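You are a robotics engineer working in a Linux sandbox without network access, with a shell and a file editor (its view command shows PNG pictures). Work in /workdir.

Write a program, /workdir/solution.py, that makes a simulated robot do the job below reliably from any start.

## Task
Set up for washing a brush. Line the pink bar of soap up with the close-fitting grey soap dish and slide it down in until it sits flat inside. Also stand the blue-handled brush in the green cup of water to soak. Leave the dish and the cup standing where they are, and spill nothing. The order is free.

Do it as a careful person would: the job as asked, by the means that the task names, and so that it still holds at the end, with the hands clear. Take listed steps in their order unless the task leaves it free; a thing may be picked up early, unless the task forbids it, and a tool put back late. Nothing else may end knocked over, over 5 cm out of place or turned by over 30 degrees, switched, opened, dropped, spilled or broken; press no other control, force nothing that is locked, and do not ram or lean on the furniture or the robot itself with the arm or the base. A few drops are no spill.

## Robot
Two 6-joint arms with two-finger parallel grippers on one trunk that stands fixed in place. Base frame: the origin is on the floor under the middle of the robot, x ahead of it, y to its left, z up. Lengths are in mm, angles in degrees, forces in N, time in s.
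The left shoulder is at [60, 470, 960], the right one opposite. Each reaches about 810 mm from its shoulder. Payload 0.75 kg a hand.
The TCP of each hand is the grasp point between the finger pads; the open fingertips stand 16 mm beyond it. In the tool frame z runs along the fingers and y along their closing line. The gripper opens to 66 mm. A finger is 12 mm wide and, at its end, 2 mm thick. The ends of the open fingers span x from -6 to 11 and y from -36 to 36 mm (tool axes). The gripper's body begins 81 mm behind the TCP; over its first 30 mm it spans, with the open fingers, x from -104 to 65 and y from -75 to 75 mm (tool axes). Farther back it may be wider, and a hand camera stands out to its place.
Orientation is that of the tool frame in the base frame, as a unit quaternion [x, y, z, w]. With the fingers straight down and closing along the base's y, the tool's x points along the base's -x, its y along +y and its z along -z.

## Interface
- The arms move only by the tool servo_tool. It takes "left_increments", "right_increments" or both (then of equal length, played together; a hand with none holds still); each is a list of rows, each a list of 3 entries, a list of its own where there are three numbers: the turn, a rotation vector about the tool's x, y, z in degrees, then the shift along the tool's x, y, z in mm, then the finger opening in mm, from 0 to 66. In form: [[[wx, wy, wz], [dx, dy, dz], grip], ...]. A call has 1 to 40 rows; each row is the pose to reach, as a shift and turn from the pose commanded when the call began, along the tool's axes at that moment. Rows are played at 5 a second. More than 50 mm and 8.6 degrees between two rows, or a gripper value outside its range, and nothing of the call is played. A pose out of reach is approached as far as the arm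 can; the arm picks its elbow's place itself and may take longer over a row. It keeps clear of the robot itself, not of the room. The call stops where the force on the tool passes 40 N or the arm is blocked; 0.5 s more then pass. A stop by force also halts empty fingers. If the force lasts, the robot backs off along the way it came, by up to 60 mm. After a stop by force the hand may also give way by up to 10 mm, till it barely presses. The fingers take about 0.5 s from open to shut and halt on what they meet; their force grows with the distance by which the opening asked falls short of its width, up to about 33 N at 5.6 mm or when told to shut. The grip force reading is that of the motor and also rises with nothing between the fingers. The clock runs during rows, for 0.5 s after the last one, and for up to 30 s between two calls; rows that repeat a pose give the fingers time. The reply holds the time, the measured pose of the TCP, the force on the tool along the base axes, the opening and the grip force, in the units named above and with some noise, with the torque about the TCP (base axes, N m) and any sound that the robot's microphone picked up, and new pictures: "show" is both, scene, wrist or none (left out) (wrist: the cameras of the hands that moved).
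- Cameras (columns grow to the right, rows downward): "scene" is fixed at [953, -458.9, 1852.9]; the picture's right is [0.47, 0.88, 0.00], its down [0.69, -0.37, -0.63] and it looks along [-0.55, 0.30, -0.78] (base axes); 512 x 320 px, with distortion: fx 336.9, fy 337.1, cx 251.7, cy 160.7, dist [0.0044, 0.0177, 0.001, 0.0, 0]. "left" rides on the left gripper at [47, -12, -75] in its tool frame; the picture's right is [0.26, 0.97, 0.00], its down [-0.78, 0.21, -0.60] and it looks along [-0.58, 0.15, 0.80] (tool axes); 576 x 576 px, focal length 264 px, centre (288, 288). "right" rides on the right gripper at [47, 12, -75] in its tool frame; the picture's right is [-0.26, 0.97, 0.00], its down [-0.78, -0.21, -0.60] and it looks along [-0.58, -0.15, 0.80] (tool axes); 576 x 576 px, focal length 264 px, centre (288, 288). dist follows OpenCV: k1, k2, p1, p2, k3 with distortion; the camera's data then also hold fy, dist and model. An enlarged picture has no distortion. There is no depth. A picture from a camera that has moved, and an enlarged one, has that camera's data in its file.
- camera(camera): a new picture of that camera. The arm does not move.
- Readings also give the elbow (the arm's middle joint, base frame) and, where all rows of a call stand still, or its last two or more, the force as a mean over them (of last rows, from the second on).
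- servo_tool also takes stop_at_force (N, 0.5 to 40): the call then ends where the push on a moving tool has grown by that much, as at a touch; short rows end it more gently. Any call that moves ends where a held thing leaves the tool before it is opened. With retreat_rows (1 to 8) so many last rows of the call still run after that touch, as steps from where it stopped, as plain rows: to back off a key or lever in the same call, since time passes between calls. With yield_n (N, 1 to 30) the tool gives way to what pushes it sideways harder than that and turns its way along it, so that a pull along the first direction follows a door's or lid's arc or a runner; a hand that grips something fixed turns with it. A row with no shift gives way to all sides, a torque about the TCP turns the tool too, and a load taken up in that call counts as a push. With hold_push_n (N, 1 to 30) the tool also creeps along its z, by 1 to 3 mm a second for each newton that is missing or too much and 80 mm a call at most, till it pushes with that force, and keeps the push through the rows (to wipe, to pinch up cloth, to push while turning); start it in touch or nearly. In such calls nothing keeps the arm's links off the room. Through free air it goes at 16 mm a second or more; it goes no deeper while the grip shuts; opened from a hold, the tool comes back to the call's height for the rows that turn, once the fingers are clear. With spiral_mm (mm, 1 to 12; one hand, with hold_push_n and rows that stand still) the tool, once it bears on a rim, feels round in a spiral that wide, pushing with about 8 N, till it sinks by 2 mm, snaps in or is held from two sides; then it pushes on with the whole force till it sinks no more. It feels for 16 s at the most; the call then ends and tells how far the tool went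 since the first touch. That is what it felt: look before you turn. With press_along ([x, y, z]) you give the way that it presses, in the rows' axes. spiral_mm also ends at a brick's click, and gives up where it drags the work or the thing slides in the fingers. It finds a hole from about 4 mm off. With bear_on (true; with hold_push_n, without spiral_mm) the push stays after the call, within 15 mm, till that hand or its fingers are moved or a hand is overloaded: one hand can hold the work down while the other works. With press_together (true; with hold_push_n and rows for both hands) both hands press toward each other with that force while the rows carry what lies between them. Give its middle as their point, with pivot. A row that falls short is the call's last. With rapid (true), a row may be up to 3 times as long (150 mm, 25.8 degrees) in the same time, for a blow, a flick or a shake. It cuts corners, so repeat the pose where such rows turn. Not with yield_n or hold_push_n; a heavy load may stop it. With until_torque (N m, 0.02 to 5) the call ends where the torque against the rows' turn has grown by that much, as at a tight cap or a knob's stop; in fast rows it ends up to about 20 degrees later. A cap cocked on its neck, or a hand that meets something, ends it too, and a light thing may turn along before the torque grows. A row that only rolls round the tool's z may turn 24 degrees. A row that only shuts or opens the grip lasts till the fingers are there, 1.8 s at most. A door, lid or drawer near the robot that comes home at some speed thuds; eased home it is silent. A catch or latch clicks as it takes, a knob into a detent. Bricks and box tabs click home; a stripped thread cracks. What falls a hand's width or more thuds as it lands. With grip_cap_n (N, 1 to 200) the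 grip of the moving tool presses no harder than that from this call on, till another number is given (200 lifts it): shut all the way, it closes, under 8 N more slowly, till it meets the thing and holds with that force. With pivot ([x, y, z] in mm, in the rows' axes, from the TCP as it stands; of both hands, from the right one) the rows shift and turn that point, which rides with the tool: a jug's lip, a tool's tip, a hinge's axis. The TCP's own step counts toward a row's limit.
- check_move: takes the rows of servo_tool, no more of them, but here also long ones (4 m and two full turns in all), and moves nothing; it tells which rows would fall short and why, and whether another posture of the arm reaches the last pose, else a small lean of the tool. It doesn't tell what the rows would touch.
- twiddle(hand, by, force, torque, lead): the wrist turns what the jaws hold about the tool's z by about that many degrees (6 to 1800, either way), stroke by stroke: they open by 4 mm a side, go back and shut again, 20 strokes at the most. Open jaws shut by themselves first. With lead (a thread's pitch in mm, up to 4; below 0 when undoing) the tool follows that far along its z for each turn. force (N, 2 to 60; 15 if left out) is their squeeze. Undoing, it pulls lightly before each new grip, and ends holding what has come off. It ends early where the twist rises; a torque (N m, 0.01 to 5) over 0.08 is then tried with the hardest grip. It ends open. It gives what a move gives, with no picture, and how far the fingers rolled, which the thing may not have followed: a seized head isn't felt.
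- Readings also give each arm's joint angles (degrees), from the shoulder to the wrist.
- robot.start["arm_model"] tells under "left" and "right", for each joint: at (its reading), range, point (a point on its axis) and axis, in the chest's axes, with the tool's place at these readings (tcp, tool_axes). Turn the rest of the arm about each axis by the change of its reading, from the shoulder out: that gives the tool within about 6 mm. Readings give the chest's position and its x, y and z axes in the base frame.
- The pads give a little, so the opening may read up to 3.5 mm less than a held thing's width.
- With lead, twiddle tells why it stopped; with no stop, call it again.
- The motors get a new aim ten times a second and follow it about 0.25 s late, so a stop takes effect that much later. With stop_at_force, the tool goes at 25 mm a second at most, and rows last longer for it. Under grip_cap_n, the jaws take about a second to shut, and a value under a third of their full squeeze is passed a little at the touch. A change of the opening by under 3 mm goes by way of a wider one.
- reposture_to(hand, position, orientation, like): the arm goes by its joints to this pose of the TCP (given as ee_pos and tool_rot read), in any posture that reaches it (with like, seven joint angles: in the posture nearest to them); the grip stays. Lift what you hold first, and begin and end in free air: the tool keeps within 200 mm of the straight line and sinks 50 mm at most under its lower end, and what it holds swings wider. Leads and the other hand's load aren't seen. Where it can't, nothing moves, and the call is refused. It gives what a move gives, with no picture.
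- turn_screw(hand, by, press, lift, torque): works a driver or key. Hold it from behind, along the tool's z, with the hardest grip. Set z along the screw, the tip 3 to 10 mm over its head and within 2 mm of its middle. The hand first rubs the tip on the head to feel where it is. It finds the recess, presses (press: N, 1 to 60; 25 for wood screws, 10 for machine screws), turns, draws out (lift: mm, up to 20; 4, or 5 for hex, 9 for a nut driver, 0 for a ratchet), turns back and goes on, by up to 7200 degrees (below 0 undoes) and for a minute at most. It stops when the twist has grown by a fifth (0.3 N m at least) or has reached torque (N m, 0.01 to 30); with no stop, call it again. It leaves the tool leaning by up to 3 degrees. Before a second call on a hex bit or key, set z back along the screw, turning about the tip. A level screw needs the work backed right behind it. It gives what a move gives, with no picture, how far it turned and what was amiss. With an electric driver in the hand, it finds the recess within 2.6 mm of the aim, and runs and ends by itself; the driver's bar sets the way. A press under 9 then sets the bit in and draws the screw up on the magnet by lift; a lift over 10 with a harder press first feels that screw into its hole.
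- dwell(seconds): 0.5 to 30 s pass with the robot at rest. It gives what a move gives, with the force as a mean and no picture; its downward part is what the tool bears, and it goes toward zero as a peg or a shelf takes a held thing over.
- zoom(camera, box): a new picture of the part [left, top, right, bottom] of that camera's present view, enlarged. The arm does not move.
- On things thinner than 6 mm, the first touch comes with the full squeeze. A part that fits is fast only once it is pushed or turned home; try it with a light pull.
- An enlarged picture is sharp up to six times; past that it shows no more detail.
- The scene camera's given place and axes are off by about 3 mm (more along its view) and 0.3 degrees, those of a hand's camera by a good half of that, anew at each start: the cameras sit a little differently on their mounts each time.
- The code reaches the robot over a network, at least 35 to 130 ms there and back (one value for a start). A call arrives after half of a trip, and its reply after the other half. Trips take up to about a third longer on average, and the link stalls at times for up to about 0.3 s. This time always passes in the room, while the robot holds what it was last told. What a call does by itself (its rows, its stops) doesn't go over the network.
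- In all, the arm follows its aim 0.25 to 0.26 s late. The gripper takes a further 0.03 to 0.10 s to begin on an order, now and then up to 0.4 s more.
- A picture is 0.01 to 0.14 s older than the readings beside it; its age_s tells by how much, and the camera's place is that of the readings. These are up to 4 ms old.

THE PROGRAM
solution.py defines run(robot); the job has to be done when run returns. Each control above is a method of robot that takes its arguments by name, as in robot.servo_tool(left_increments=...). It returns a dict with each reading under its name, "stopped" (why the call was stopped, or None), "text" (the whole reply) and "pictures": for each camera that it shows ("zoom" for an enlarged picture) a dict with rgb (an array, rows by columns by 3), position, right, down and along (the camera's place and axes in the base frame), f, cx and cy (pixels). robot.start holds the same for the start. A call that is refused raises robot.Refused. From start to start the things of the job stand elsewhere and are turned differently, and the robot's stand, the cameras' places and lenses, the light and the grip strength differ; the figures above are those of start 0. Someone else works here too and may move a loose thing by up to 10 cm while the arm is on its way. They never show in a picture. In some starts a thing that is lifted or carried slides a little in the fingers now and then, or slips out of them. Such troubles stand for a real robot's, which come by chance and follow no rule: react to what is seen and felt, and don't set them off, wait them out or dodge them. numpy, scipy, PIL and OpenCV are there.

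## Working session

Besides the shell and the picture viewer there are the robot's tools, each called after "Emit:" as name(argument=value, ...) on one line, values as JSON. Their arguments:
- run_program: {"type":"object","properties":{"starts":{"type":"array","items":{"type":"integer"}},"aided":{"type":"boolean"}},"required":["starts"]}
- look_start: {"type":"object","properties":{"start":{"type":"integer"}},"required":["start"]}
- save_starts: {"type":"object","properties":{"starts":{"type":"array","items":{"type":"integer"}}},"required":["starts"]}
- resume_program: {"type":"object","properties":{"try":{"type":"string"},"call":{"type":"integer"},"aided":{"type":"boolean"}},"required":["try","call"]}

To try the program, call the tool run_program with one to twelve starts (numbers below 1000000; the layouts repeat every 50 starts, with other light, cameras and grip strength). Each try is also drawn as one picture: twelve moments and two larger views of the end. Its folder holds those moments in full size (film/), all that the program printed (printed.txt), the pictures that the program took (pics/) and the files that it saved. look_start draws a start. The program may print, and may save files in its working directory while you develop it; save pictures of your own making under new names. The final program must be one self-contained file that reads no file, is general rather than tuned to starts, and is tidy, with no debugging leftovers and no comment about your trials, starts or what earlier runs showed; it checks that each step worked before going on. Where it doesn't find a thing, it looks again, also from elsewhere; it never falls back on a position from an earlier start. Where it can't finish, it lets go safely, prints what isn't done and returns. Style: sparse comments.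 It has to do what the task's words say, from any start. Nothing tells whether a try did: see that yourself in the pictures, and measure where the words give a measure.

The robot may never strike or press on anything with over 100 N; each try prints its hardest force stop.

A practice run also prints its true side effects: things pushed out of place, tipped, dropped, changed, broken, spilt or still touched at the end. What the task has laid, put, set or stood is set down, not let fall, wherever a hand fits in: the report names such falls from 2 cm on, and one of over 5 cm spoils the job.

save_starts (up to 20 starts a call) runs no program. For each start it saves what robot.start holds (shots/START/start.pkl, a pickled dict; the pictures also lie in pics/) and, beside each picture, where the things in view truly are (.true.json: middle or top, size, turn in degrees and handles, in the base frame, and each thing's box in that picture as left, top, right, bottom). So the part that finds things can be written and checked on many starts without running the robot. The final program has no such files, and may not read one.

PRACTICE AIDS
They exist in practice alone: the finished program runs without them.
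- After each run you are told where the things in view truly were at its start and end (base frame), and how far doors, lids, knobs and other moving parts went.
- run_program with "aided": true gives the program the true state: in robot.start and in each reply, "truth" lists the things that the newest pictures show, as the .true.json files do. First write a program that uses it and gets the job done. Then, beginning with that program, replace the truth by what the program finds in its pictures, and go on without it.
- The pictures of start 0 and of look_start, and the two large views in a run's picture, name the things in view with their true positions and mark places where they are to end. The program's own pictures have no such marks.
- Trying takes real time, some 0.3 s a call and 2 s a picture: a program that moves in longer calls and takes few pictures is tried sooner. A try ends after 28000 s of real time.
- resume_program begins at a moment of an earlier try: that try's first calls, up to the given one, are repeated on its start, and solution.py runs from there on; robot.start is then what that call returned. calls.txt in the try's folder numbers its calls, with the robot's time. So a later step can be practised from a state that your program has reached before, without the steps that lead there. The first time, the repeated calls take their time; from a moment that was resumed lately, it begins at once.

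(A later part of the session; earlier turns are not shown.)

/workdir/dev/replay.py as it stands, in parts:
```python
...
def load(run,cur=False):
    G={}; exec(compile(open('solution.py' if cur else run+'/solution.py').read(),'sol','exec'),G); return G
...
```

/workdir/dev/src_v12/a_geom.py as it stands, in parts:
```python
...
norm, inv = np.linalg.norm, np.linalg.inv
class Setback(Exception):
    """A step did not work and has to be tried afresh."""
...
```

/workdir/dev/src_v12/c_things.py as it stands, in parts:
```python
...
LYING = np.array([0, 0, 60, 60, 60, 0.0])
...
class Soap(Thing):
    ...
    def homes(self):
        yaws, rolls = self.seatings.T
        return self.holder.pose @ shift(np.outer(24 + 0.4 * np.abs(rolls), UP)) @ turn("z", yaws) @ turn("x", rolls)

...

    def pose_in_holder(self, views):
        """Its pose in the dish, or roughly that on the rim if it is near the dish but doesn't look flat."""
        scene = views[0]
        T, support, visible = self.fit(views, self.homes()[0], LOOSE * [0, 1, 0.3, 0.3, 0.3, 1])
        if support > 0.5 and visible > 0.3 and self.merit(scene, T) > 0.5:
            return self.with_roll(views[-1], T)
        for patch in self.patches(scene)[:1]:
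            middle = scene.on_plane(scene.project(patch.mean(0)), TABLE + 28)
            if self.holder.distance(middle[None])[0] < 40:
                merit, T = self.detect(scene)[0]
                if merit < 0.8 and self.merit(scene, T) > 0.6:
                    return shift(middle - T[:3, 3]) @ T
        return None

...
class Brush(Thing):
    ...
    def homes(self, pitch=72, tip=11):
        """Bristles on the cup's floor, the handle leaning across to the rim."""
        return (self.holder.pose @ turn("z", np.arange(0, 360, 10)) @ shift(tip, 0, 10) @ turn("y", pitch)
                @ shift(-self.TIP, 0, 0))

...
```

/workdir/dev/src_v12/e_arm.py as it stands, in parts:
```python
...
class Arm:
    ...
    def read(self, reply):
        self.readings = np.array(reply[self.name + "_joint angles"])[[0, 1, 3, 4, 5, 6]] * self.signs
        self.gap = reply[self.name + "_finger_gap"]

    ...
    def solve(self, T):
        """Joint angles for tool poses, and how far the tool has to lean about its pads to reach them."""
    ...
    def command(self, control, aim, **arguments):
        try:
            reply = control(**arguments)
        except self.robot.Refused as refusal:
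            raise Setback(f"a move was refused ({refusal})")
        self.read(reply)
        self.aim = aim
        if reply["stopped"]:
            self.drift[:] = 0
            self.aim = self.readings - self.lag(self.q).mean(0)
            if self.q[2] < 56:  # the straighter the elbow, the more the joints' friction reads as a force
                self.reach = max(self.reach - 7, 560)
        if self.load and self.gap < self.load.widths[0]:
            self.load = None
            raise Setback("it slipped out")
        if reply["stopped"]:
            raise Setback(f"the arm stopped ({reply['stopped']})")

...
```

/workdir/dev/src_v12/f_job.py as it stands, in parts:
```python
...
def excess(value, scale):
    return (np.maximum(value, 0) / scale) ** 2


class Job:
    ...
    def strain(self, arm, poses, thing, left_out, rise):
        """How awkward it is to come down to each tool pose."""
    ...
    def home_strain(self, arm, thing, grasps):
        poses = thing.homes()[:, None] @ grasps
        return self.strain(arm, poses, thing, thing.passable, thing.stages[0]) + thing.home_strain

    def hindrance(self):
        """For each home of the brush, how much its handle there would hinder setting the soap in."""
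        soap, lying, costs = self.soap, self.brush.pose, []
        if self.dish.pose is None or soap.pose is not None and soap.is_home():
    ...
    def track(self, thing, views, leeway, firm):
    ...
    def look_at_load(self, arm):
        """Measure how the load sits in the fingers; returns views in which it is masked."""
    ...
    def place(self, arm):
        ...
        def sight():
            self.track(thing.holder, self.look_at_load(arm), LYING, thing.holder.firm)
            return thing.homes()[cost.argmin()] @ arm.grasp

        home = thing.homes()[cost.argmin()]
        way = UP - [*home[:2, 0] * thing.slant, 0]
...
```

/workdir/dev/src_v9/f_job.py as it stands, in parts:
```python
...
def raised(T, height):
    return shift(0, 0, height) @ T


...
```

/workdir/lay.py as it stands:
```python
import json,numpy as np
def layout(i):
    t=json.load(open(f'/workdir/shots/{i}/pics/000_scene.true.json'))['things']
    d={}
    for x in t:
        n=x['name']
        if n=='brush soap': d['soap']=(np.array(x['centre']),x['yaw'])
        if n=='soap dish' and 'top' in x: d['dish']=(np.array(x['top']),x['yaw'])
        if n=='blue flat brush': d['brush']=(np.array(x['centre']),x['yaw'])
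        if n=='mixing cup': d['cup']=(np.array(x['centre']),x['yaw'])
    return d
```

```bash
cd /workdir && sed -n '/#106 GRASP/,$p' runs/058_start1148/dev.txt | grep -v "follow\|detect" | cut -c1-220 | head -70; echo; grep -n "" runs/057_start2012/dev.txt | sed -n '/#12[0-9] /,/#16[0-9] /p' | grep -v "detect" | cut -c1-220 | head -70
```

```text
#106 GRASP brush left tilt 25 x -42 at [604.3 296.2 866.5] yaw -43.0 pitch -0.0 roll 0.0 0.3s
   #107 grip left 34 gap 33.8 force 0.0
   #109 hand left located True off [ 0.2  0.2 -0.2 -0.6 -0.4  2.0] [-5.2  0.6 -1.1] at [570.1 327.7 960.8] 2.8s
   #110 fit brush v2 sup 0.96 vis 2.00 [604.4 296.0 866.5] yaw -42.7 pitch -0.0 roll 0.0 d [ 0.0  0.0  0.3  0.2 -0.1  0.0]
#110 GRASP brush left tilt 25 x -42 at [604.4 296.0 866.5] yaw -42.7 pitch -0.0 roll 0.0 0.4s
   #112 hand left located True off [ 0.2  0.2 -0.3 -0.7 -0.3  2.0] [-5.2  0.9 -1.1] at [570.4 328.7 964.9] 2.4s
   #113 fit brush v2 sup 0.96 vis 2.00 [604.4 295.9 866.5] yaw -42.7 pitch -0.0 roll 0.0 d [ 0.0  0.0  0.0  0.0 -0.0  0.0]
   #115 hand left located True off [ 0.2  0.2 -0.3 -0.7 -0.2  2.0] [-4.9  0.9 -1.1] at [571.2 327.8 904.7] 2.4s
   #116 fit brush v2 sup 0.94 vis 2.00 [605.4 295.3 866.5] yaw -42.8 pitch -0.0 roll 0.0 d [ 0.0  0.0 -0.1  1.1  0.2  0.0]
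   #118 hand left located False off [ 0.2  0.2 -0.3 -0.7 -0.2  2.0] [-4.9  0.9 -1.1] at [572.3 327.1 879.8] 2.6s
   #118 fit brush v1 sup 0.97 vis 1.00 [606.8 294.6 865.6] yaw -42.5 pitch 0.7 roll 0.0 d [-0.0  0.7  0.3  1.5  0.4 -0.9]
   #119 grip left 0 gap 7.9 force 32.7
#120 PICKED brush gap 7.9
   #121 hand left located True off [ 0.2  0.2 -0.3 -0.7 -0.2  2.0] [-5.1  0.9 -1.1] at [572.2 326.4 922.6] 2.9s
   #122 fit brush v2 sup 0.89 vis 1.22 [605.5 293.3 906.8] yaw -44.1 pitch 9.9 roll -0.1 d [-0.0  9.3 -1.5 -0.7 -1.8 -3.1]
   #122 inhand [ 35.8  -1.7 -34.1] yaw -1.7 pitch 34.9 roll -0.5
#122 TRUE brush-cup [ 67.0  34.0 -14.0] tilt 16 est [66.5 31.2 -6.7] pitch 10 cup [556.0, 248.0, 910.0] [553.2 248.4] {'name': 'blue flat brush bristles', 'centre': [698.0, 214.0, 868.0], 'moves': 'turns', 'axis': [0.68,
   #123 fit cup v1 sup 0.99 vis 1.00 [553.1 248.5 860.0] yaw 0.0 pitch -0.0 roll 0.0 d [ 0.0  0.0  0.0 -0.0  0.1  0.0]
   #127 hand left located False off [ 0.2  0.2 -0.3 -0.7 -0.2  2.0] [-5.1  0.9 -1.1] at [ 608.1  250.1 1233.6] 2.1s
   #128 fit brush v1 sup 0.71 vis 0.75 [ 620.4  245.7 1180.1] yaw -42.7 pitch 81.7 roll 5.1 d [-0.0  6.2  0.5  4.7 -0.5 -4.8]
   #128 inhand [ 36.9  -2.3 -40.8] yaw -1.2 pitch 41.1 roll -0.3
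#128 TRUE brush-cup [ 72.0  -8.0 252.0] tilt 96 est [ 69.4  -4.7 250.3] pitch 82 cup [556.0, 248.0, 910.0] [553.2 248.5] {'name': 'blue flat brush bristles', 'centre': [639.0, 228.0, 1059.0], 'moves': 'turns', 'axis': [-
   #128 fit cup v1 sup 1.00 vis 1.00 [553.3 248.5 860.0] yaw 0.0 pitch -0.0 roll 0.0 d [ 0.0  0.0  0.0  0.1 -0.0  0.0]
   #131 hand left located True off [ 0.3  0.2 -0.3 -0.6 -0.2  2.1] [-4.9 -0.3 -0.9] at [ 604.7  248.7 1165.2] 2.6s
   #132 fit brush v2 sup 0.99 vis 0.89 [ 606.7  244.4 1113.9] yaw -141.8 pitch 82.1 roll 5.2 d [ 0.0  0.4  1.6 -3.7  2.5 -1.4]
   #132 inhand [ 33.2   0.3 -39.4] yaw 0.9 pitch 41.5 roll 0.8
#132 TRUE brush-cup [ 52.0  -6.0 182.0] tilt 84 est [ 51.3  -5.8 184.1] pitch 82 cup [556.0, 248.0, 910.0] [553.3 248.5] {'name': 'blue flat brush bristles', 'centre': [596.0, 234.0, 988.0], 'moves': 'turns', 'axis': [-0
   #132 fit cup v2 sup 0.94 vis 1.00 [553.2 248.5 860.0] yaw 0.0 pitch -0.0 roll 0.0 d [ 0.0  0.0  0.0 -0.1  0.1  0.0]
   #136 hand left located True off [ 0.3  0.2 -0.2 -0.5 -0.1  2.1] [-3.9 -1.1 -0.7] at [ 598.4  248.2 1107.3] 2.2s
   #137 fit brush v2 sup 0.91 vis 0.92 [ 588.0  247.4 1056.4] yaw -177.0 pitch 67.9 roll 1.3 d [ 0.0 -6.3  0.6  0.9  0.7  3.7]
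   #137 inhand [ 36.3   1.0 -37.2] yaw 1.6 pitch 35.1 roll 1.2
#137 TRUE brush-cup [ 27.0   0.0 126.0] tilt 68 est [ 27.3  -1.6 127.9] pitch 68 cup [556.0, 248.0, 910.0] [553.2 248.5] {'name': 'blue flat brush bristles', 'centre': [543.0, 246.0, 939.0], 'moves': 'turns', 'axis': [0.
   #137 fit cup v2 sup 1.00 vis 0.94 [553.1 248.3 860.0] yaw 0.0 pitch -0.0 roll 0.0 d [ 0.0  0.0  0.0 -0.0 -0.2  0.0]
   #139 hand left located True off [ 0.2  0.2 -0.2 -0.4 -0.2  2.0] [-4.4 -1.1 -0.7] at [ 593.3  247.2 1074.9] 2.9s
   #140 fit brush v2 sup 0.91 vis 0.93 [ 585.9  247.7 1022.1] yaw 178.8 pitch 71.0 roll -0.4 d [ 0.0 -0.9 -0.1  1.3  0.1  0.2]
   #140 inhand [ 37.5   1.1 -37.8] yaw 1.4 pitch 34.2 roll 1.1
#140 TRUE brush-cup [27.0  1.0 93.0] tilt 72 est [26.3 -0.5 93.2] pitch 71 cup [556.0, 248.0, 910.0] [553.1 248.3] {'name': 'blue flat brush bristles', 'centre': [550.0, 250.0, 903.0], 'moves': 'turns', 'axis': [0.01, -1
   #140 fit cup v2 sup 0.99 vis 0.94 [553.3 248.3 860.0] yaw 0.0 pitch -0.0 roll 0.0 d [ 0.0  0.0  0.0  0.1 -0.0  0.0]
   #142 grip left 39.6 gap 39.2 force 0.0
   #144 hand left located True off [ 0.2  0.0  0.0 -0.3 -0.3  1.8] [-4.6 -0.9 -1.1] at [ 547.7  249.2 1103.6] 2.9s
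   #144 fit brush v1 sup 0.55 vis 1.00 [ 543.8  252.7 1040.7] yaw -175.0 pitch 74.2 roll 1.3 d [ 0.0  2.5  1.7  8.7 -3.1 -5.8]
#144 RELEASED
   #145 fit brush v2 sup 0.70 vis 1.11 [561.3 336.7 927.0] yaw 106.2 pitch 26.5 roll 0.9 d [-0.0 -3.5  2.0  2.4  0.8 -5.0]
#145 HOME? brush True [ 37.9   0.0 134.9] yaw 180.0 pitch 64.0 roll 0.0
   #147 grip left 66 gap 65.9 force 0.0
   #148 fit cup v1 sup 0.95 vis 1.00 [553.3 248.4 860.0] yaw 0.0 pitch -0.0 roll 0.0 d [0.0 0.0 0.0 0.0 0.1 0.0]
   #149 fit dish v1 sup 0.96 vis 1.00 [595.1 -71.1 860.0] yaw 1.4 pitch -0.0 roll 0.0 d [0.0 0.0 0.0 0.0 0.0 0.0]
   #150 fit soap v1 sup 1.00 vis 1.00 [594.8 -67.5 884.9] yaw 3.7 pitch 3.0 roll 0.1 d [-0.0  3.0  2.3 -0.3  3.7  0.9]
   #150 stamp 0.1 (true tilt 0 [599.0, -69.0, 884.0])
#150 HOME? soap True [-0.3  3.7 24.9] yaw 2.3 pitch 3.0 roll 0.1
   #151 fit brush v1 sup 0.80 vis 1.00 [565.2 329.2 934.1] yaw 106.7 pitch 26.9 roll 1.1 d [-0.0 -3.1  2.4 -8.4 -1.1 -3.0]
#151 HOME? brush True [ 37.9   0.0 134.9] yaw 180.0 pitch 64.0 roll 0.0
Done: the soap lies in the dish and the brush stands in the cup.

141:   #120 grip left 0 gap 12.5 force 32.7
142:   #121 t149.4 follow left miss [-0.3 -0.0  0.1  1.0  0.9  4.6] lag [ 0.17  3.09  0.08 -0.11  0.12 -0.04] q [-43.1  47.0  44.3   2.7  69.2 -11.4] F 32 gap 12.5
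143:#121 PICKED brush gap 12.5
144:   #122 hand left located True off [ 0.5  0.1 -0.2 -1.8  0.8 -2.7] [ 4.6 -0.4  0.3] at [521.8  53.1 924.9] 2.2s
145:   #123 fit brush v2 sup 1.00 vis 0.79 [522.9  52.1 916.5] yaw 148.3 pitch 3.3 roll 0.1 d [-0.0  3.1  0.5  0.4 -1.7  3.7]
146:   #123 inhand [-1.1 -0.2 -8.4] yaw -179.4 pitch -14.0 roll -0.6
147:#123 TRUE brush-cup [ -40.0 -266.0    3.0] tilt 4 est [ -39.4 -270.1    5.4] pitch 3 cup [542.0, 326.0, 910.0] [545.3 332.7] {'name': 'blue flat brush bristles', 'centre': [412.0, 114.0, 907.0], 'moves': 'turns', 'ax
149:   #124 fit cup v1 sup 1.00 vis 1.00 [545.3 332.7 860.0] yaw 0.0 pitch -0.0 roll 0.0 d [ 0.0  0.0  0.0  0.0 -0.0  0.0]
150:   #125 t154.3 follow left miss [ 0.3  0.4  0.2 -0.6  1.1 -2.8] lag [-0.09  2.29 -0.06  0.53  0.06 -0.35] q [ -18.0    1.9  100.5 -101.0   33.0  106.2] F 18 gap 12.2
151:   #126 t156.7 follow left miss [ 0.1 -0.2  0.5 -2.2  1.3  0.9] lag [-0.07  0.26  0.91 -0.33 -0.41  0.56] q [ -0.1   2.5  99.4 -94.8  50.1 102.8] F 13 gap 12.2
152:   #127 hand left located False off [ 0.5  0.1 -0.2 -1.8  0.8 -2.7] [ 4.6 -0.4  0.3] at [ 558.5  316.0 1181.8] 1.9s
153:   #128 fit brush v1 sup 0.74 vis 0.39 [ 567.8  306.9 1188.3] yaw 126.2 pitch 68.2 roll -1.5 d [-0.0 -3.8 -1.4 -9.2 -1.4 -1.9]
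154:   #128 inhand [  7.4   1.4 -12.4] yaw 179.2 pitch -17.8 roll -0.2
155:#128 TRUE brush-cup [ 16.0   1.0 247.0] tilt 71 est [ 18.1 -19.8 259.7] pitch 68 cup [542.0, 326.0, 910.0] [545.3 332.7] {'name': 'blue flat brush bristles', 'centre': [534.0, 352.0, 1058.0], 'moves': 'turns', 'axis'
156:   #128 fit cup v1 sup 1.00 vis 0.83 [545.4 332.6 860.0] yaw 0.0 pitch -0.0 roll 0.0 d [ 0.0  0.0  0.0  0.1 -0.1  0.0]
157:   #129 t159.9 follow left miss [ 0.1 -0.2  0.3  0.2 -0.0  1.1] lag [ 0.04  0.27 -0.14  0.18 -0.62  0.01] q [  -0.0    8.6  111.3 -112.6   56.0  126.2] F 6 gap 12.2
158:   #130 hand left located False off [ 0.5  0.1 -0.2 -1.8  0.8 -2.7] [ 4.6 -0.4  0.3] at [ 557.0  316.7 1098.0] 1.4s
159:   #131 fit brush v1 sup 0.93 vis 0.45 [ 566.7  307.7 1105.0] yaw 129.6 pitch 71.4 roll -0.2 d [ 0.0 -0.7  0.0  0.1 -0.2 -0.7]
160:   #131 inhand [  7.1   1.6 -13.1] yaw 179.2 pitch -18.5 roll -0.2
161:#131 TRUE brush-cup [ 14.0  -1.0 160.0] tilt 73 est [ 17.2 -19.9 176.1] pitch 71 cup [542.0, 326.0, 910.0] [545.4 332.6] {'name': 'blue flat brush bristles', 'centre': [531.0, 349.0, 972.0], 'moves': 'turns', 'axis':
162:   #131 fit cup v1 sup 0.93 vis 1.00 [545.3 332.6 860.0] yaw 0.0 pitch -0.0 roll 0.0 d [ 0.0  0.0  0.0 -0.0  0.0  0.0]
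163:   #132 t162.4 follow left miss [ 0.2 -0.1  0.0 -0.6 -1.0 -0.2] lag [-0.21  0.23 -0.02  0.16 -0.68  0.20] q [  -0.0   14.3  115.2 -118.2   60.7  136.5] F 7 gap 12.2
164:   #133 hand left located False off [ 0.5  0.1 -0.2 -1.8  0.8 -2.7] [ 4.6 -0.4  0.3] at [ 555.7  316.1 1046.8] 1.1s
165:   #134 fit brush v1 sup 0.00 vis 0.36 [ 565.3  307.1 1054.0] yaw 129.4 pitch 71.9 roll -0.2 d [ 0.0  0.0  0.0  0.0  0.0 -0.0]
166:   #134 fit brush v1 sup 0.82 vis 0.34 [ 542.4  334.2 1015.0] yaw 132.8 pitch 43.6 roll 1.2 d [0.0 3.8 2.1 3.5 0.2 4.7]
167:Coming in afresh with the brush: it has moved in the fingers.
168:   #135 t165.4 follow left miss [ 0.0  0.3 -0.0  0.3  0.6 -1.2] lag [-0.11  2.38  0.66  0.01  0.09  0.11] q [   0.1    8.3  111.1 -112.3   56.3  125.4] F 9 gap 12.2
170:   #136 fit cup v1 sup 1.00 vis 1.00 [542.5 333.0 860.0] yaw 0.0 pitch -0.0 roll 0.0 d [ 0.0  0.0  0.0 -2.9  0.4  0.0]
171:   #137 hand left located False off [ 0.5  0.1 -0.2 -1.8  0.8 -2.7] [ 4.6 -0.4  0.3] at [ 556.0  316.7 1101.9] 1.5s
172:   #138 fit brush v1 sup 0.58 vis 0.43 [ 549.8  329.0 1080.4] yaw 134.1 pitch 44.9 roll 1.9 d [  0.0   1.6   0.7 -13.8  -1.3   1.2]
173:   #138 fit brush v1 sup 0.44 vis 0.95 [ 608.7  261.3 1117.6] yaw 136.5 pitch 28.8 roll 3.0 d [ 0.0  5.6  3.6 -3.4  0.5 -3.2]
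174:   #138 inhand [-21.3   3.4  13.5] yaw -176.6 pitch -45.0 roll -2.3
175:#138 TRUE brush-cup [ 12.0   5.0 167.0] tilt 46 est [ -2.5   6.2 156.3] pitch 45 cup [539.0, 326.0, 910.0] [542.5 333.0] {'name': 'blue flat brush bristles', 'centre': [499.0, 383.0, 1002.0], 'moves': 'turns', 'axis'
177:   #139 fit cup v1 sup 1.00 vis 1.00 [542.6 332.9 860.0] yaw 0.0 pitch -0.0 roll 0.0 d [ 0.0  0.0  0.0  0.1 -0.1  0.0]
178:#139 REST [420.0 260.0 866.5] yaw 100.0 pitch -0.0 roll 0.0 cost 2.6 1.2s
179:   #141 t174.0 follow left miss [ 0.1 -0.0  0.2  1.3  0.5  0.3] lag [ 0.14  0.29  0.46  0.05  0.03 -0.07] q [-15.4  11.4 117.2 -59.6  49.4 106.5] F 8 gap 12.2
180:   #142 hand left located True off [ 1.0 -0.2  0.3 -2.8 -2.3 -2.0] [-3.6  6.1 -0.0] at [423.2 248.5 913.0] 2.9s
181:   #143 fit brush v2 sup 0.91 vis 0.32 [423.1 258.7 906.0] yaw 100.3 pitch 3.3 roll -2.1 d [  0.0   3.7  -2.6 -14.5   2.5  -1.5]
182:   #143 inhand [-12.1   1.6   2.1] yaw 179.7 pitch -41.4 roll -0.6
183:#143 TRUE brush-cup [-122.0  -66.0  -12.0] tilt 4 est [-123.0  -54.5   -5.1] pitch 3 cup [539.0, 326.0, 910.0] [542.6 332.9] {'name': 'blue flat brush bristles', 'centre': [399.0, 363.0, 891.0], 'moves': 'turns', 'ax
184:   #144 t176.4 follow left miss [-0.1 -0.1  0.0  0.1 -0.3 -0.1] lag [ 0.11  0.30  0.56 -0.29 -0.07  0.33] q [-15.7  14.2 117.3 -58.1  45.1 105.4] F 9 gap 12.2
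185:   #145 hand left located False off [ 1.0 -0.2  0.3 -2.8 -2.3 -2.0] [-3.6  6.1 -0.0] at [420.5 249.2 887.8] 2.1s
186:   #146 fit brush v1 sup 0.95 vis 0.37 [421.5 250.5 880.5] yaw 99.3 pitch -2.1 roll -0.1 d [-0.0 -2.2 -0.7 -9.3  0.3 -0.9]
187:   #146 inhand [-5.7  1.3 -4.7] yaw 178.7 pitch -43.6 roll -0.1
188:#146 TRUE brush-cup [-125.0  -65.0  -36.0] tilt 1 est [-124.3  -62.7  -28.8] pitch -2 cup [539.0, 326.0, 910.0] [542.6 332.9] {'name': 'blue flat brush bristles', 'centre': [396.0, 365.0, 872.0], 'moves': 'turns', 'a
189:   #147 t178.7 follow left miss [-0.1  0.3  0.1 -0.1 -0.2 -0.5] lag [-0.13  2.27 -0.13  0.14 -0.46 -0.07] q [-13.5  13.8 119.1 -61.5  46.3 109.4] F 14 gap 12.2
190:   #148 hand left located False off [ 1.0 -0.2  0.3 -2.8 -2.3 -2.0] [-3.6  6.1 -0.0] at [418.9 258.8 888.3] 1.5s
191:   #149 fit brush v1 sup 0.97 vis 0.40 [420.3 255.8 880.7] yaw 99.7 pitch -1.6 roll 0.3 d [ 0.0 -1.7 -0.3 -4.0  0.2 -0.3]
192:   #149 inhand [-3.0  1.0 -7.7] yaw 178.3 pitch -45.3 roll 0.1
193:#149 TRUE brush-cup [-127.0  -56.0  -36.0] tilt 3 est [-125.7  -57.3  -28.8] pitch -2 cup [539.0, 326.0, 910.0] [542.6 332.9] {'name': 'blue flat brush bristles', 'centre': [392.0, 373.0, 869.0], 'moves': 'turns', 'a
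194:   #150 t182.2 follow left miss [-0.5 -0.3  0.1  0.9 -3.0  5.4] lag [-0.39 -0.24 -0.35 -0.06  0.09 -0.49] q [-12.6  15.2 120.6 -66.7  45.9 115.7] F 11 gap 12.2
195:   #151 t183.6 follow left miss [-0.6 -0.5  0.0  1.1 -2.7  4.8] lag [-0.52 -0.48 -0.36 -0.79  0.17 -0.19] q [-12.5  15.3 120.7 -67.1  45.9 116.3] F 14 gap 12.2
196:   #152 grip left 44.2 gap 42.2 force 0.1
197:   #153 t188.1 follow left miss [ 0.3  0.1  0.1  0.6  3.9 -0.9] lag [ 0.02  2.24  0.53 -0.09 -0.20  0.20] q [-11.9   6.9 116.6 -56.5  53.0 101.9] F 11 gap 44.2
198:   #154 hand left located True off [ 1.1 -0.3  0.3 -2.9 -2.2 -2.0] [-3.7  6.6  0.0] at [417.5 264.7 946.1] 2.3s
199:   #154 fit brush v1 sup 0.20 vis 0.46 [417.6 261.3 937.4] yaw 101.8 pitch 7.6 roll 0.2 d [ 0.0  7.1  2.7 -0.0  1.4 -1.2]
200:#154 RELEASED
201:   #155 t193.3 follow left miss [-0.1 -0.0  0.3 -2.0  0.7  0.1] lag [ 0.14  1.23  0.82 -0.37 -0.22  0.19] q [  0.3 -20.2  91.0  -0.1 109.2  -0.0] F 9 gap 44.2
202:   #157 grip left 66 gap 66.0 force 0.0
204:   #158 fit cup v1 sup 1.00 vis 1.00 [542.6 332.9 860.0] yaw 0.0 pitch -0.0 roll 0.0 d [ 0.0  0.0  0.0  0.0 -0.0  0.0]
206:   #159 fit dish v1 sup 0.93 vis 1.00 [502.3 -65.3 860.0] yaw -0.0 pitch -0.0 roll 0.0 d [ 0.0  0.0 -0.0 -0.1 -0.0  0.0]
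207:   #160 fit soap v1 sup 1.00 vis 1.00 [502.4 -65.2 885.4] yaw -2.3 pitch 1.9 roll -0.0 d [ 0.0  1.9 -2.3  0.1  0.1  1.4]
```

```bash
cd /workdir && python - <<'E'
import re
def sub(f,a,b):
    s=open(f).read(); assert s.count(a)==1,(f,a,s.count(a)); open(f,'w').write(s.replace(a,b))
sub('src/e_arm.py','if self.load and self.gap < self.load.widths[0]:','if self.load and self.gap < 1.5:')
sub('src/f_job.py','''        poses = thing.homes()[:, None] @ grasps
        return self.strain(arm, poses, thing, thing.passable, thing.stages[0]) + thing.home_strain
''','''        poses = thing.homes()[:, None] @ grasps
        cost = self.strain(arm, poses, thing, thing.passable, thing.stages[0]) + thing.home_strain
        if thing is self.brush:  # a lean of the tool would swing its tip off the cup's mouth
            cost += excess(arm.solve(raised(poses, thing.stages[1]))[1], 1.5)
        return cost
''')
sub('src/f_job.py','''            self.track(thing.holder, self.look_at_load(arm), LYING, thing.holder.firm)
''','''            self.track(thing.holder, self.look_at_load(arm), LYING, thing.holder.firm)
            if thing is self.brush and not thing.clears_rim():
                raise Setback("its tip would miss the cup")
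''')
sub('src/c_things.py','''    def pose_in_holder(self, views):
        """It stands in the cup if''','''    def clears_rim(self):
        """Whether its tip is still high up, or over the middle of the cup's mouth, or inside the cup."""
        x, y, z, _ = inv(self.holder.pose) @ self.pose @ [self.TIP, 0, 0, 1]
        return z > 140 or np.hypot(x, y) < (20 if z > 90 else 37)

    def pose_in_holder(self, views):
        """It stands in the cup if''')
E
./build.sh; cat dev/mc5.py | head -60; sed -n 1,40p dev/mc4.py
```

```text
import sys,pickle,time; sys.path.insert(0,'dev'); sys.path.insert(0,'.')
from prog import *
from lay import layout
np.set_printoptions(precision=1,suppress=True,linewidth=250,floatmode='fixed')
class R: pass
r=R(); r.start=pickle.load(open(f'shots/0/start.pkl','rb')); J=Job(r)
for i in range(50):
    L=layout(i)
    for th in J.things:
        p,y=L[th.name]; th.pose=shift(p[0],p[1],TABLE+th.rest)@turn('z',y)@shift(-20*(th.name=='brush'),0,0)
    J.soap.pose=J.soap.homes()[0]; b=J.brush
    cost=J.taking(b)+[J.home_strain(arm,b,b.grasps).min(0) for arm in J.arms]
    a,g=np.unravel_index(cost.argmin(),cost.shape); arm=J.arms[a]
    c=J.home_strain(arm,b,b.grasps[g][None])[:,0]; home=b.homes()[c.argmin()]; way=UP-[*home[:2,0]*b.slant,0]
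    P=np.array([shift(h*way)@home@b.grasps[g] for h in (180,105,55,0)]); q,lean=arm.solve(P)
    tips=(arm.frames(q)[2]@inv(b.grasps[g])@[139,0,0,1])[:,:3]-J.cup.pose[:3,3]
    if lean.max()>0.1 or i<3: print(i,round(c.min(),1),lean,norm(tips[:,:2],axis=1),tips[:,2],arm.slack(q).min(1))
import sys,pickle,time; sys.path.insert(0,'dev'); sys.path.insert(0,'.')
from prog import *
from lay import layout
np.set_printoptions(precision=1,suppress=True,linewidth=250,floatmode='fixed')
class R: pass
r=R(); r.start=pickle.load(open(f'shots/0/start.pkl','rb')); J=Job(r)
for pitch,tip in ((72,11),(76,7),(79,5)):
    Brush.homes.__defaults__=(pitch,tip); out=[]; fl=0
    for i in range(50):
        L=layout(i)
        for th in J.things:
            p,y=L[th.name]; th.pose=shift(p[0],p[1],TABLE+th.rest)@turn('z',y)@shift(-20*(th.name=='brush'),0,0)
        J.soap.pose=J.soap.homes()[0]; b=J.brush
        cost=J.taking(b)+[J.home_strain(arm,b,b.grasps).min(0) for arm in J.arms]
        a,g=np.unravel_index(cost.argmin(),cost.shape); fl+=FLIPS[g]>0
        out.append(min(cost.min()-J.taking(b).min(),99))
    print(pitch,'flips',fl,'detours',(np.array(out)>DETOUR).sum(),np.array(out))
```

```bash
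cd /workdir && python dev/mc5.py; python dev/mc4.py | head -3; sed -n '/#7[0-9]/p' runs/058_start1148/calls.txt | head -12; cat dev/mkresume.py | head -40
```

```text
0 inf [37.0 39.4 42.9 48.4] [89.1 87.2 89.5 95.1] [197.1 124.0  76.9  27.3] [ -5.6 -11.0 -13.0 -13.5]
1 0.0 [0.0 0.0 0.0 0.0] [ 5.7  1.3  5.9 11.0] [190.0 115.0  65.0  10.0] [49.8 41.2 36.6 32.8]
2 0.3 [0.0 0.0 0.0 0.0] [ 5.7  1.3  5.9 11.0] [190.0 115.0  65.0  10.0] [35.4 36.3 33.2 28.6]
38 1.2 [6.5 0.0 0.0 0.0] [20.1  1.3  5.9 11.0] [189.4 115.0  65.0  10.0] [18.7 26.8 30.8 35.5]
72 flips 6 detours 3 [99.0  0.0  1.8  0.0 11.4  0.0  0.3  0.0  7.6  3.4  0.0  4.9  1.0  0.0  1.5  0.0  0.0  0.0  0.3  0.0  0.0  0.4  5.8  0.0  0.0  0.0  0.0  4.8  3.1  2.3  0.0  0.0  0.0  0.3  0.1  0.0  0.0  0.0  1.2  0.3  1.0  0.0  0.0  0.0  1.3  0.0  0.0  0.0  5.5
  0.3]
76 flips 7 detours 4 [99.0  0.0  2.8  0.0 11.9  0.0  0.4  0.0  7.6  4.9  0.0  6.0  0.8  0.0  1.5  0.0  0.0  0.0  0.2  0.0  0.0  0.2  6.9  0.0  0.0  0.0  0.0  5.8  4.1  2.3  0.0  0.0  0.0  0.1  0.0  0.0  0.0  0.0  0.7  0.3  0.7  0.0  0.0  0.0  2.4  0.0  0.0  0.0  5.5
"""python dev/mkresume.py RUN CALL [--off]: dev build that replays the log up to CALL, then goes on live."""
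import sys,pickle,base64,cv2,numpy as np
run,n=sys.argv[1],int(sys.argv[2])
log=pickle.load(open(f'runs/{run}/log.pkl','rb'))[:n+1]
src=open('dev/prog.py').read()
if '--off' in sys.argv:
    src=src.replace('if support < 0.6 and thing is self.brush:','if support < 0.6 and thing is self.brush and N[0] > %d:'%n)
src+=open('dev/wrap.py').read()+f'''
class Hybrid:
    def __init__(s, robot):
        s._r=robot; s.Refused=robot.Refused; s._log=pickle.load(open("/workdir/runs/{run}/log.pkl","rb")); s._i=0; s.start=s._u(s._log[0][2])
    def _u(s,r):
        r=dict(r); r['pictures']={{k:dict(p,rgb=cv2.imdecode(p['rgb'],1)) for k,p in r['pictures'].items()}}; return r
    def __getattr__(s,name):
        def f(**k):
            s._i+=1
            if s._i>{n}: return getattr(s._r,name)(**k)
            assert s._log[s._i][0]==name,(s._i,name)
            return s._u(s._log[s._i][2])
        return f
_run2=run
def run(robot): _run2(Hybrid(robot))
'''
open('solution.py','w').write(src)
```

Emit:
run_program(starts=[1148,1100,1110,1121,1133,1146,1147,1036,2004,2020,511,529], aided=true)

```text
start 1148: the program ran to its end; ended at 285 s after 212 calls; force stops 0; side effects: none; picture: runs/059_start1148/film.png
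truly, at the start (base frame, mm): brush soap middle [626.0, -204.0, 875.0], turned -59.0 degrees; soap dish top [600.0, -70.0, 870.0], turned 0.0 degrees; blue flat brush middle [586.0, 94.0, 866.0], turned 102.0 degrees; mixing cup middle [556.0, 247.0, 910.0], turned 107.0 degrees; blue flat brush bristles middle [564.0, 197.0, 864.0], turned to 0.4 degrees (shut 0.0, open 55.0); soap dish middle [600.0, -70.0, 872.0], turned 0.0 degrees
truly, at the end (base frame, mm): brush soap middle [601.0, -68.0, 884.0], turned 5.0 degrees; soap dish top [600.0, -70.0, 870.0], turned 0.0 degrees; blue flat brush middle [569.0, 216.0, 973.0], turned 117.0 degrees; mixing cup middle [556.0, 247.0, 910.0], turned 107.0 degrees
truly, parts that move: blue flat brush bristles turns from 0 (shut) to 55 (open) degrees: 0.4 at the start, 0 to 0.4 on the way, 0.4 at the end; wide flat brush bristles turns from 0 (shut) to 55 (open) degrees: 0.6 at the start, 0.6 to 0.6 on the way, 0.6 at the end; mist bottle button slides from 0 (shut) to 6 (open) mm: -0 at the start, -0 to -0 on the way, -0 at the end
Setback: the soap is not where it was.
Done: the soap lies in the dish and the brush stands in the cup.
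cpu 49 calls 212

start 1100: the program ran to its end; ended at 238 s after 169 calls; force stops 0; side effects: none; picture: runs/059_start1100/film.png
truly, at the start (base frame, mm): brush soap middle [555.0, -266.0, 875.0], turned -43.0 degrees; soap dish top [416.0, -173.0, 870.0], turned 48.0 degrees; blue flat brush middle [566.0, 24.0, 866.0], turned -124.0 degrees; mixing cup middle [578.0, 333.0, 910.0], turned -23.0 degrees; blue flat brush bristles middle [507.0, -63.0, 864.0], turned to 0.4 degrees (shut 0.0, open 55.0); soap dish middle [416.0, -173.0, 872.0], turned 48.0 degrees
truly, at the end (base frame, mm): brush soap middle [419.0, -173.0, 884.0], turned -132.0 degrees; soap dish top [416.0, -173.0, 870.0], turned 48.0 degrees; blue flat brush middle [599.0, 307.0, 973.0], turned 126.0 degrees; mixing cup middle [578.0, 333.0, 910.0], turned -23.0 degrees; soap dish middle [416.0, -173.0, 872.0], turned 48.0 degrees
truly, parts that move: blue flat brush bristles turns from 0 (shut) to 55 (open) degrees: 0.4 at the start, 0 to 0.5 on the way, 0.5 at the end; wide flat brush bristles turns from 0 (shut) to 55 (open) degrees: 0.6 at the start, 0.6 to 0.6 on the way, 0.6 at the end; mist bottle button slides from 0 (shut) to 6 (open) mm: -0 at the start, -0 to -0 on the way, -0 at the end
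Setback: it slipped out.
Done: the soap lies in the dish and the brush stands in the cup.
cpu 40 calls 169

start 1110: the program ran to its end; ended at 132 s after 109 calls; force stops 0; side effects: none; picture: runs/059_start1110/film.png
truly, at the start (base frame, mm): brush soap middle [394.0, -358.0, 875.0], turned 84.0 degrees; soap dish top [437.0, -177.0, 870.0], turned 137.0 degrees; blue flat brush middle [364.0, 51.0, 866.0], turned -71.0 degrees; mixing cup middle [522.0, 223.0, 910.0], turned -81.0 degrees; blue flat brush bristles middle [398.0, -49.0, 864.0], turned to 0.4 degrees (shut 0.0, open 55.0); soap dish middle [437.0, -177.0, 872.0], turned 137.0 degrees
truly, at the end (base frame, mm): brush soap middle [437.0, -176.0, 884.0], turned 137.0 degrees; soap dish top [437.0, -177.0, 870.0], turned 137.0 degrees; blue flat brush middle [525.0, 190.0, 972.0], turned 96.0 degrees; mixing cup middle [522.0, 223.0, 910.0], turned -81.0 degrees; soap dish middle [437.0, -177.0, 872.0], turned 137.0 degrees; wide flat brush middle [620.0, -548.0, 866.0], turned 83.0 degrees; wide flat brush bristles middle [633.0, -434.0, 866.0], turned to 0.6 degrees (shut 0.0, open 55.0)
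truly, parts that move: blue flat brush bristles turns from 0 (shut) to 55 (open) degrees: 0.4 at the start, -0.1 to 0.4 on the way, 0.4 at the end; wide flat brush bristles turns from 0 (shut) to 55 (open) degrees: 0.6 at the start, 0.6 to 0.6 on the way, 0.6 at the end
Done: the soap lies in the dish and the brush stands in the cup.
cpu 23 calls 109

start 1121: the program ran to its end; ended at 264 s after 188 calls; force stops 0; side effects: none; picture: runs/059_start1121/film.png
truly, at the start (base frame, mm): brush soap middle [517.0, -227.0, 875.0], turned 74.0 degrees; soap dish top [537.0, -46.0, 870.0], turned 150.0 degrees; blue flat brush middle [471.0, 179.0, 866.0], turned -93.0 degrees; mixing cup middle [576.0, 109.0, 910.0], turned 43.0 degrees; blue flat brush bristles middle [465.0, 74.0, 864.0], turned to 0.4 degrees (shut 0.0, open 55.0); soap dish middle [537.0, -46.0, 872.0], turned 150.0 degrees
truly, at the end (base frame, mm): brush soap middle [536.0, -46.0, 884.0], turned 147.0 degrees; soap dish top [537.0, -46.0, 870.0], turned 150.0 degrees; blue flat brush middle [592.0, 80.0, 972.0], turned 118.0 degrees; mixing cup middle [576.0, 109.0, 910.0], turned 43.0 degrees
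truly, parts that move: blue flat brush bristles turns from 0 (shut) to 55 (open) degrees: 0.4 at the start, -3.9 to 0.4 on the way, 0.3 at the end; wide flat brush bristles turns from 0 (shut) to 55 (open) degrees: 0.6 at the start, 0.6 to 0.6 on the way, 0.6 at the end
Setback: it slipped out.
Setback: it slipped out.
Done: the soap lies in the dish and the brush stands in the cup.
cpu 42 calls 188

start 1133: the program ran to its end; ended at 207 s after 148 calls; force stops 0; side effects: none; picture: runs/059_start1133/film.png
truly, at the start (base frame, mm): brush soap middle [586.0, -222.0, 875.0], turned 72.0 degrees; soap dish top [556.0, -34.0, 870.0], turned 97.0 degrees; blue flat brush middle [438.0, 176.0, 866.0], turned -90.0 degrees; mixing cup middle [615.0, 182.0, 910.0], turned -112.0 degrees; blue flat brush bristles middle [438.0, 71.0, 864.0], turned to 0.4 degrees (shut 0.0, open 55.0); soap dish middle [556.0, -34.0, 872.0], turned 97.0 degrees
truly, at the end (base frame, mm): brush soap middle [555.0, -34.0, 884.0], turned 94.0 degrees; soap dish top [555.0, -34.0, 870.0], turned 96.0 degrees; blue flat brush middle [648.0, 175.0, 973.0], turned 165.0 degrees; mixing cup middle [615.0, 182.0, 910.0], turned -112.0 degrees
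truly, parts that move: blue flat brush bristles turns from 0 (shut) to 55 (open) degrees: 0.4 at the start, 0 to 0.4 on the way, 0.3 at the end; wide flat brush bristles turns from 0 (shut) to 55 (open) degrees: 0.6 at the start, 0.6 to 0.6 on the way, 0.6 at the end; mist bottle button slides from 0 (shut) to 6 (open) mm: -0 at the start, -0 to -0 on the way, -0 at the end
Setback: the brush is not where it was.
Done: the soap lies in the dish and the brush stands in the cup.
cpu 36 calls 148

start 1146: the program ran to its end; ended at 189 s after 135 calls; force stops 0; side effects: none; picture: runs/059_start1146/film.png
truly, at the start (base frame, mm): brush soap middle [572.0, -168.0, 875.0], turned -127.0 degrees; soap dish top [435.0, 48.0, 870.0], turned -153.0 degrees; blue flat brush middle [535.0, 318.0, 866.0], turned -142.0 degrees; mixing cup middle [521.0, 193.0, 910.0], turned -100.0 degrees; blue flat brush bristles middle [452.0, 253.0, 864.0], turned to 0.4 degrees (shut 0.0, open 55.0); soap dish middle [435.0, 48.0, 872.0], turned -153.0 degrees
truly, at the end (base frame, mm): brush soap middle [436.0, 48.0, 884.0], turned -157.0 degrees; soap dish top [435.0, 48.0, 870.0], turned -153.0 degrees; blue flat brush middle [517.0, 160.0, 972.0], turned 83.0 degrees; mixing cup middle [521.0, 193.0, 910.0], turned -100.0 degrees
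truly, parts that move: blue flat brush bristles turns from 0 (shut) to 55 (open) degrees: 0.4 at the start, -1.7 to 0.5 on the way, 0.5 at the end; wide flat brush bristles turns from 0 (shut) to 55 (open) degrees: 0.6 at the start, 0.6 to 0.6 on the way, 0.6 at the end; mist bottle button slides from 0 (shut) to 6 (open) mm: -0 at the start, -0 to -0 on the way, -0 at the end
Setback: it slipped out.
Done: the soap lies in the dish and the brush stands in the cup.
cpu 27 calls 135

start 1147: the program ran to its end; ended at 139 s after 104 calls; force stops 0; side effects: none; picture: runs/059_start1147/film.png
truly, at the start (base frame, mm): brush soap middle [548.0, -390.0, 875.0], turned -24.0 degrees; soap dish top [471.0, -84.0, 870.0], turned 96.0 degrees; blue flat brush middle [410.0, 238.0, 866.0], turned -102.0 degrees; mixing cup middle [517.0, 166.0, 910.0], turned -25.0 degrees; blue flat brush bristles middle [389.0, 135.0, 864.0], turned to 0.4 degrees (shut 0.0, open 55.0); soap dish middle [471.0, -84.0, 872.0], turned 96.0 degrees
truly, at the end (base frame, mm): brush soap middle [471.0, -83.0, 884.0], turned 96.0 degrees; soap dish top [471.0, -84.0, 870.0], turned 96.0 degrees; blue flat brush middle [526.0, 134.0, 972.0], turned 106.0 degrees; mixing cup middle [517.0, 166.0, 910.0], turned -25.0 degrees
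truly, parts that move: blue flat brush bristles turns from 0 (shut) to 55 (open) degrees: 0.4 at the start, -5.8 to 0.5 on the way, 0.5 at the end; wide flat brush bristles turns from 0 (shut) to 55 (open) degrees: 0.6 at the start, 0.6 to 0.6 on the way, 0.6 at the end; mist bottle button slides from 0 (shut) to 6 (open) mm: -0 at the start, -0 to -0 on the way, -0 at the end
Done: the soap lies in the dish and the brush stands in the cup.
cpu 22 calls 104

start 1036: the program ran to its end; ended at 232 s after 176 calls; force stops 0; side effects: none; picture: runs/059_start1036/film.png
truly, at the start (base frame, mm): brush soap middle [523.0, -197.0, 875.0], turned 153.0 degrees; soap dish top [526.0, 9.0, 870.0], turned -79.0 degrees; blue flat brush middle [404.0, 170.0, 866.0], turned -169.0 degrees; mixing cup middle [511.0, 294.0, 910.0], turned 56.0 degrees; blue flat brush bristles middle [301.0, 151.0, 864.0], turned to 0.4 degrees (shut 0.0, open 55.0); soap dish middle [526.0, 9.0, 872.0], turned -79.0 degrees; wide flat brush middle [620.0, -498.0, 866.0], turned 83.0 degrees
truly, at the end (base frame, mm): brush soap middle [524.0, 8.0, 884.0], turned -76.0 degrees; soap dish top [524.0, 7.0, 870.0], turned -77.0 degrees; blue flat brush middle [544.0, 299.0, 972.0], turned -169.0 degrees; mixing cup middle [511.0, 294.0, 910.0], turned 56.0 degrees; wide flat brush middle [620.0, -498.0, 866.0], turned 83.0 degrees
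truly, parts that move: blue flat brush bristles turns from 0 (shut) to 55 (open) degrees: 0.4 at the start, 0 to 0.4 on the way, 0.4 at the end; wide flat brush bristles turns from 0 (shut) to 55 (open) degrees: 0.6 at the start, 0.6 to 0.6 on the way, 0.6 at the end; mist bottle button slides from 0 (shut) to 6 (open) mm: -0 at the start, -0 to -0 on the way, -0 at the end
Setback: the brush is not where it was.
Done: the soap lies in the dish and the brush stands in the cup.
cpu 43 calls 176

start 2004: the program ran to its end; ended at 240 s after 169 calls; force stops 0; side effects: none; picture: runs/059_start2004/film.png
truly, at the start (base frame, mm): brush soap middle [510.0, -252.0, 875.0], turned 71.0 degrees; soap dish top [553.0, -12.0, 870.0], turned 179.0 degrees; blue flat brush middle [554.0, 194.0, 866.0], turned 179.0 degrees; mixing cup middle [575.0, 309.0, 910.0], turned -141.0 degrees; blue flat brush bristles middle [449.0, 195.0, 864.0], turned to 0.4 degrees (shut 0.0, open 55.0); soap dish middle [553.0, -12.0, 872.0], turned 179.0 degrees
truly, at the end (base frame, mm): brush soap middle [554.0, -9.0, 884.0], turned 2.0 degrees; soap dish top [553.0, -12.0, 870.0], turned 179.0 degrees; blue flat brush middle [585.0, 278.0, 972.0], turned 109.0 degrees; mixing cup middle [575.0, 309.0, 910.0], turned -141.0 degrees
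truly, parts that move: blue flat brush bristles turns from 0 (shut) to 55 (open) degrees: 0.4 at the start, 0 to 0.4 on the way, 0.4 at the end; wide flat brush bristles turns from 0 (shut) to 55 (open) degrees: 0.6 at the start, 0.6 to 0.6 on the way, 0.6 at the end
Setback: it slipped out.
Done: the soap lies in the dish and the brush stands in the cup.
cpu 36 calls 169

start 2020: the program ran to its end; ended at 290 s after 214 calls; force stops 0; side effects: none; picture: runs/059_start2020/film.png
truly, at the start (base frame, mm): brush soap middle [552.0, -392.0, 875.0], turned -19.0 degrees; soap dish top [533.0, -176.0, 870.0], turned -64.0 degrees; blue flat brush middle [456.0, 120.0, 866.0], turned -118.0 degrees; mixing cup middle [589.0, 363.0, 910.0], turned 60.0 degrees; blue flat brush bristles middle [407.0, 27.0, 864.0], turned to 0.4 degrees (shut 0.0, open 55.0); soap dish middle [533.0, -176.0, 872.0], turned -64.0 degrees
truly, at the end (base frame, mm): brush soap middle [533.0, -175.0, 884.0], turned 116.0 degrees; soap dish top [533.0, -176.0, 870.0], turned -64.0 degrees; blue flat brush middle [611.0, 338.0, 973.0], turned 130.0 degrees; mixing cup middle [589.0, 363.0, 910.0], turned 60.0 degrees
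truly, parts that move: blue flat brush bristles turns from 0 (shut) to 55 (open) degrees: 0.4 at the start, 0 to 0.4 on the way, 0.4 at the end; wide flat brush bristles turns from 0 (shut) to 55 (open) degrees: 0.6 at the start, 0.6 to 0.6 on the way, 0.6 at the end; mist bottle button slides from 0 (shut) to 6 (open) mm: -0 at the start, -0 to -0 on the way, -0 at the end
Setback: it slipped out.
Setback: it slipped out.
Setback: it slipped out.
Setback: it slipped out.
Done: the soap lies in the dish and the brush stands in the cup.
cpu 44 calls 214

start 511: the program ran to its end; ended at 429 s after 289 calls; force stops 0; side effects: none; picture: runs/059_start511/film.png
truly, at the start (base frame, mm): brush soap middle [590.0, -365.0, 875.0], turned -58.0 degrees; soap dish top [612.0, 2.0, 870.0], turned -53.0 degrees; blue flat brush middle [473.0, 17.0, 866.0], turned 78.0 degrees; mixing cup middle [605.0, 164.0, 910.0], turned -74.0 degrees; blue flat brush bristles middle [495.0, 120.0, 864.0], turned to 0.4 degrees (shut 0.0, open 55.0)
truly, at the end (base frame, mm): brush soap middle [613.0, 8.0, 884.0], turned -52.0 degrees; soap dish top [611.0, 2.0, 870.0], turned -52.0 degrees; blue flat brush middle [638.0, 160.0, 972.0], turned 175.0 degrees; mixing cup middle [605.0, 164.0, 910.0], turned -74.0 degrees
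truly, parts that move: blue flat brush bristles turns from 0 (shut) to 55 (open) degrees: 0.4 at the start, 0 to 0.4 on the way, 0.2 at the end; wide flat brush bristles turns from 0 (shut) to 55 (open) degrees: 0.6 at the start, 0.6 to 0.6 on the way, 0.6 at the end; mist bottle button slides from 0 (shut) to 6 (open) mm: -0 at the start, -0 to -0 on the way, -0 at the end
Setback: it cannot be reached.
Setback: the brush is not where it was.
Done: the soap lies in the dish and the brush stands in the cup.
cpu 85 calls 289

start 529: the program ran to its end; ended at 206 s after 144 calls; force stops 0; side effects: none; picture: runs/059_start529/film.png
truly, at the start (base frame, mm): brush soap middle [416.0, -266.0, 875.0], turned 72.0 degrees; soap dish top [543.0, 95.0, 870.0], turned -50.0 degrees; blue flat brush middle [413.0, 4.0, 866.0], turned 70.0 degrees; mixing cup middle [501.0, 389.0, 910.0], turned -4.0 degrees; blue flat brush bristles middle [447.0, 103.0, 864.0], turned to 0.4 degrees (shut 0.0, open 55.0); soap dish middle [543.0, 95.0, 872.0], turned -50.0 degrees
truly, at the end (base frame, mm): brush soap middle [544.0, 97.0, 884.0], turned 128.0 degrees; soap dish top [543.0, 95.0, 870.0], turned -50.0 degrees; blue flat brush middle [496.0, 357.0, 972.0], turned 82.0 degrees; mixing cup middle [501.0, 389.0, 910.0], turned -4.0 degrees
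truly, parts that move: blue flat brush bristles turns from 0 (shut) to 55 (open) degrees: 0.4 at the start, 0 to 0.4 on the way, 0.4 at the end; wide flat brush bristles turns from 0 (shut) to 55 (open) degrees: 0.6 at the start, 0.6 to 0.6 on the way, 0.6 at the end
Done: the soap lies in the dish and the brush stands in the cup.
cpu 39 calls 144
```

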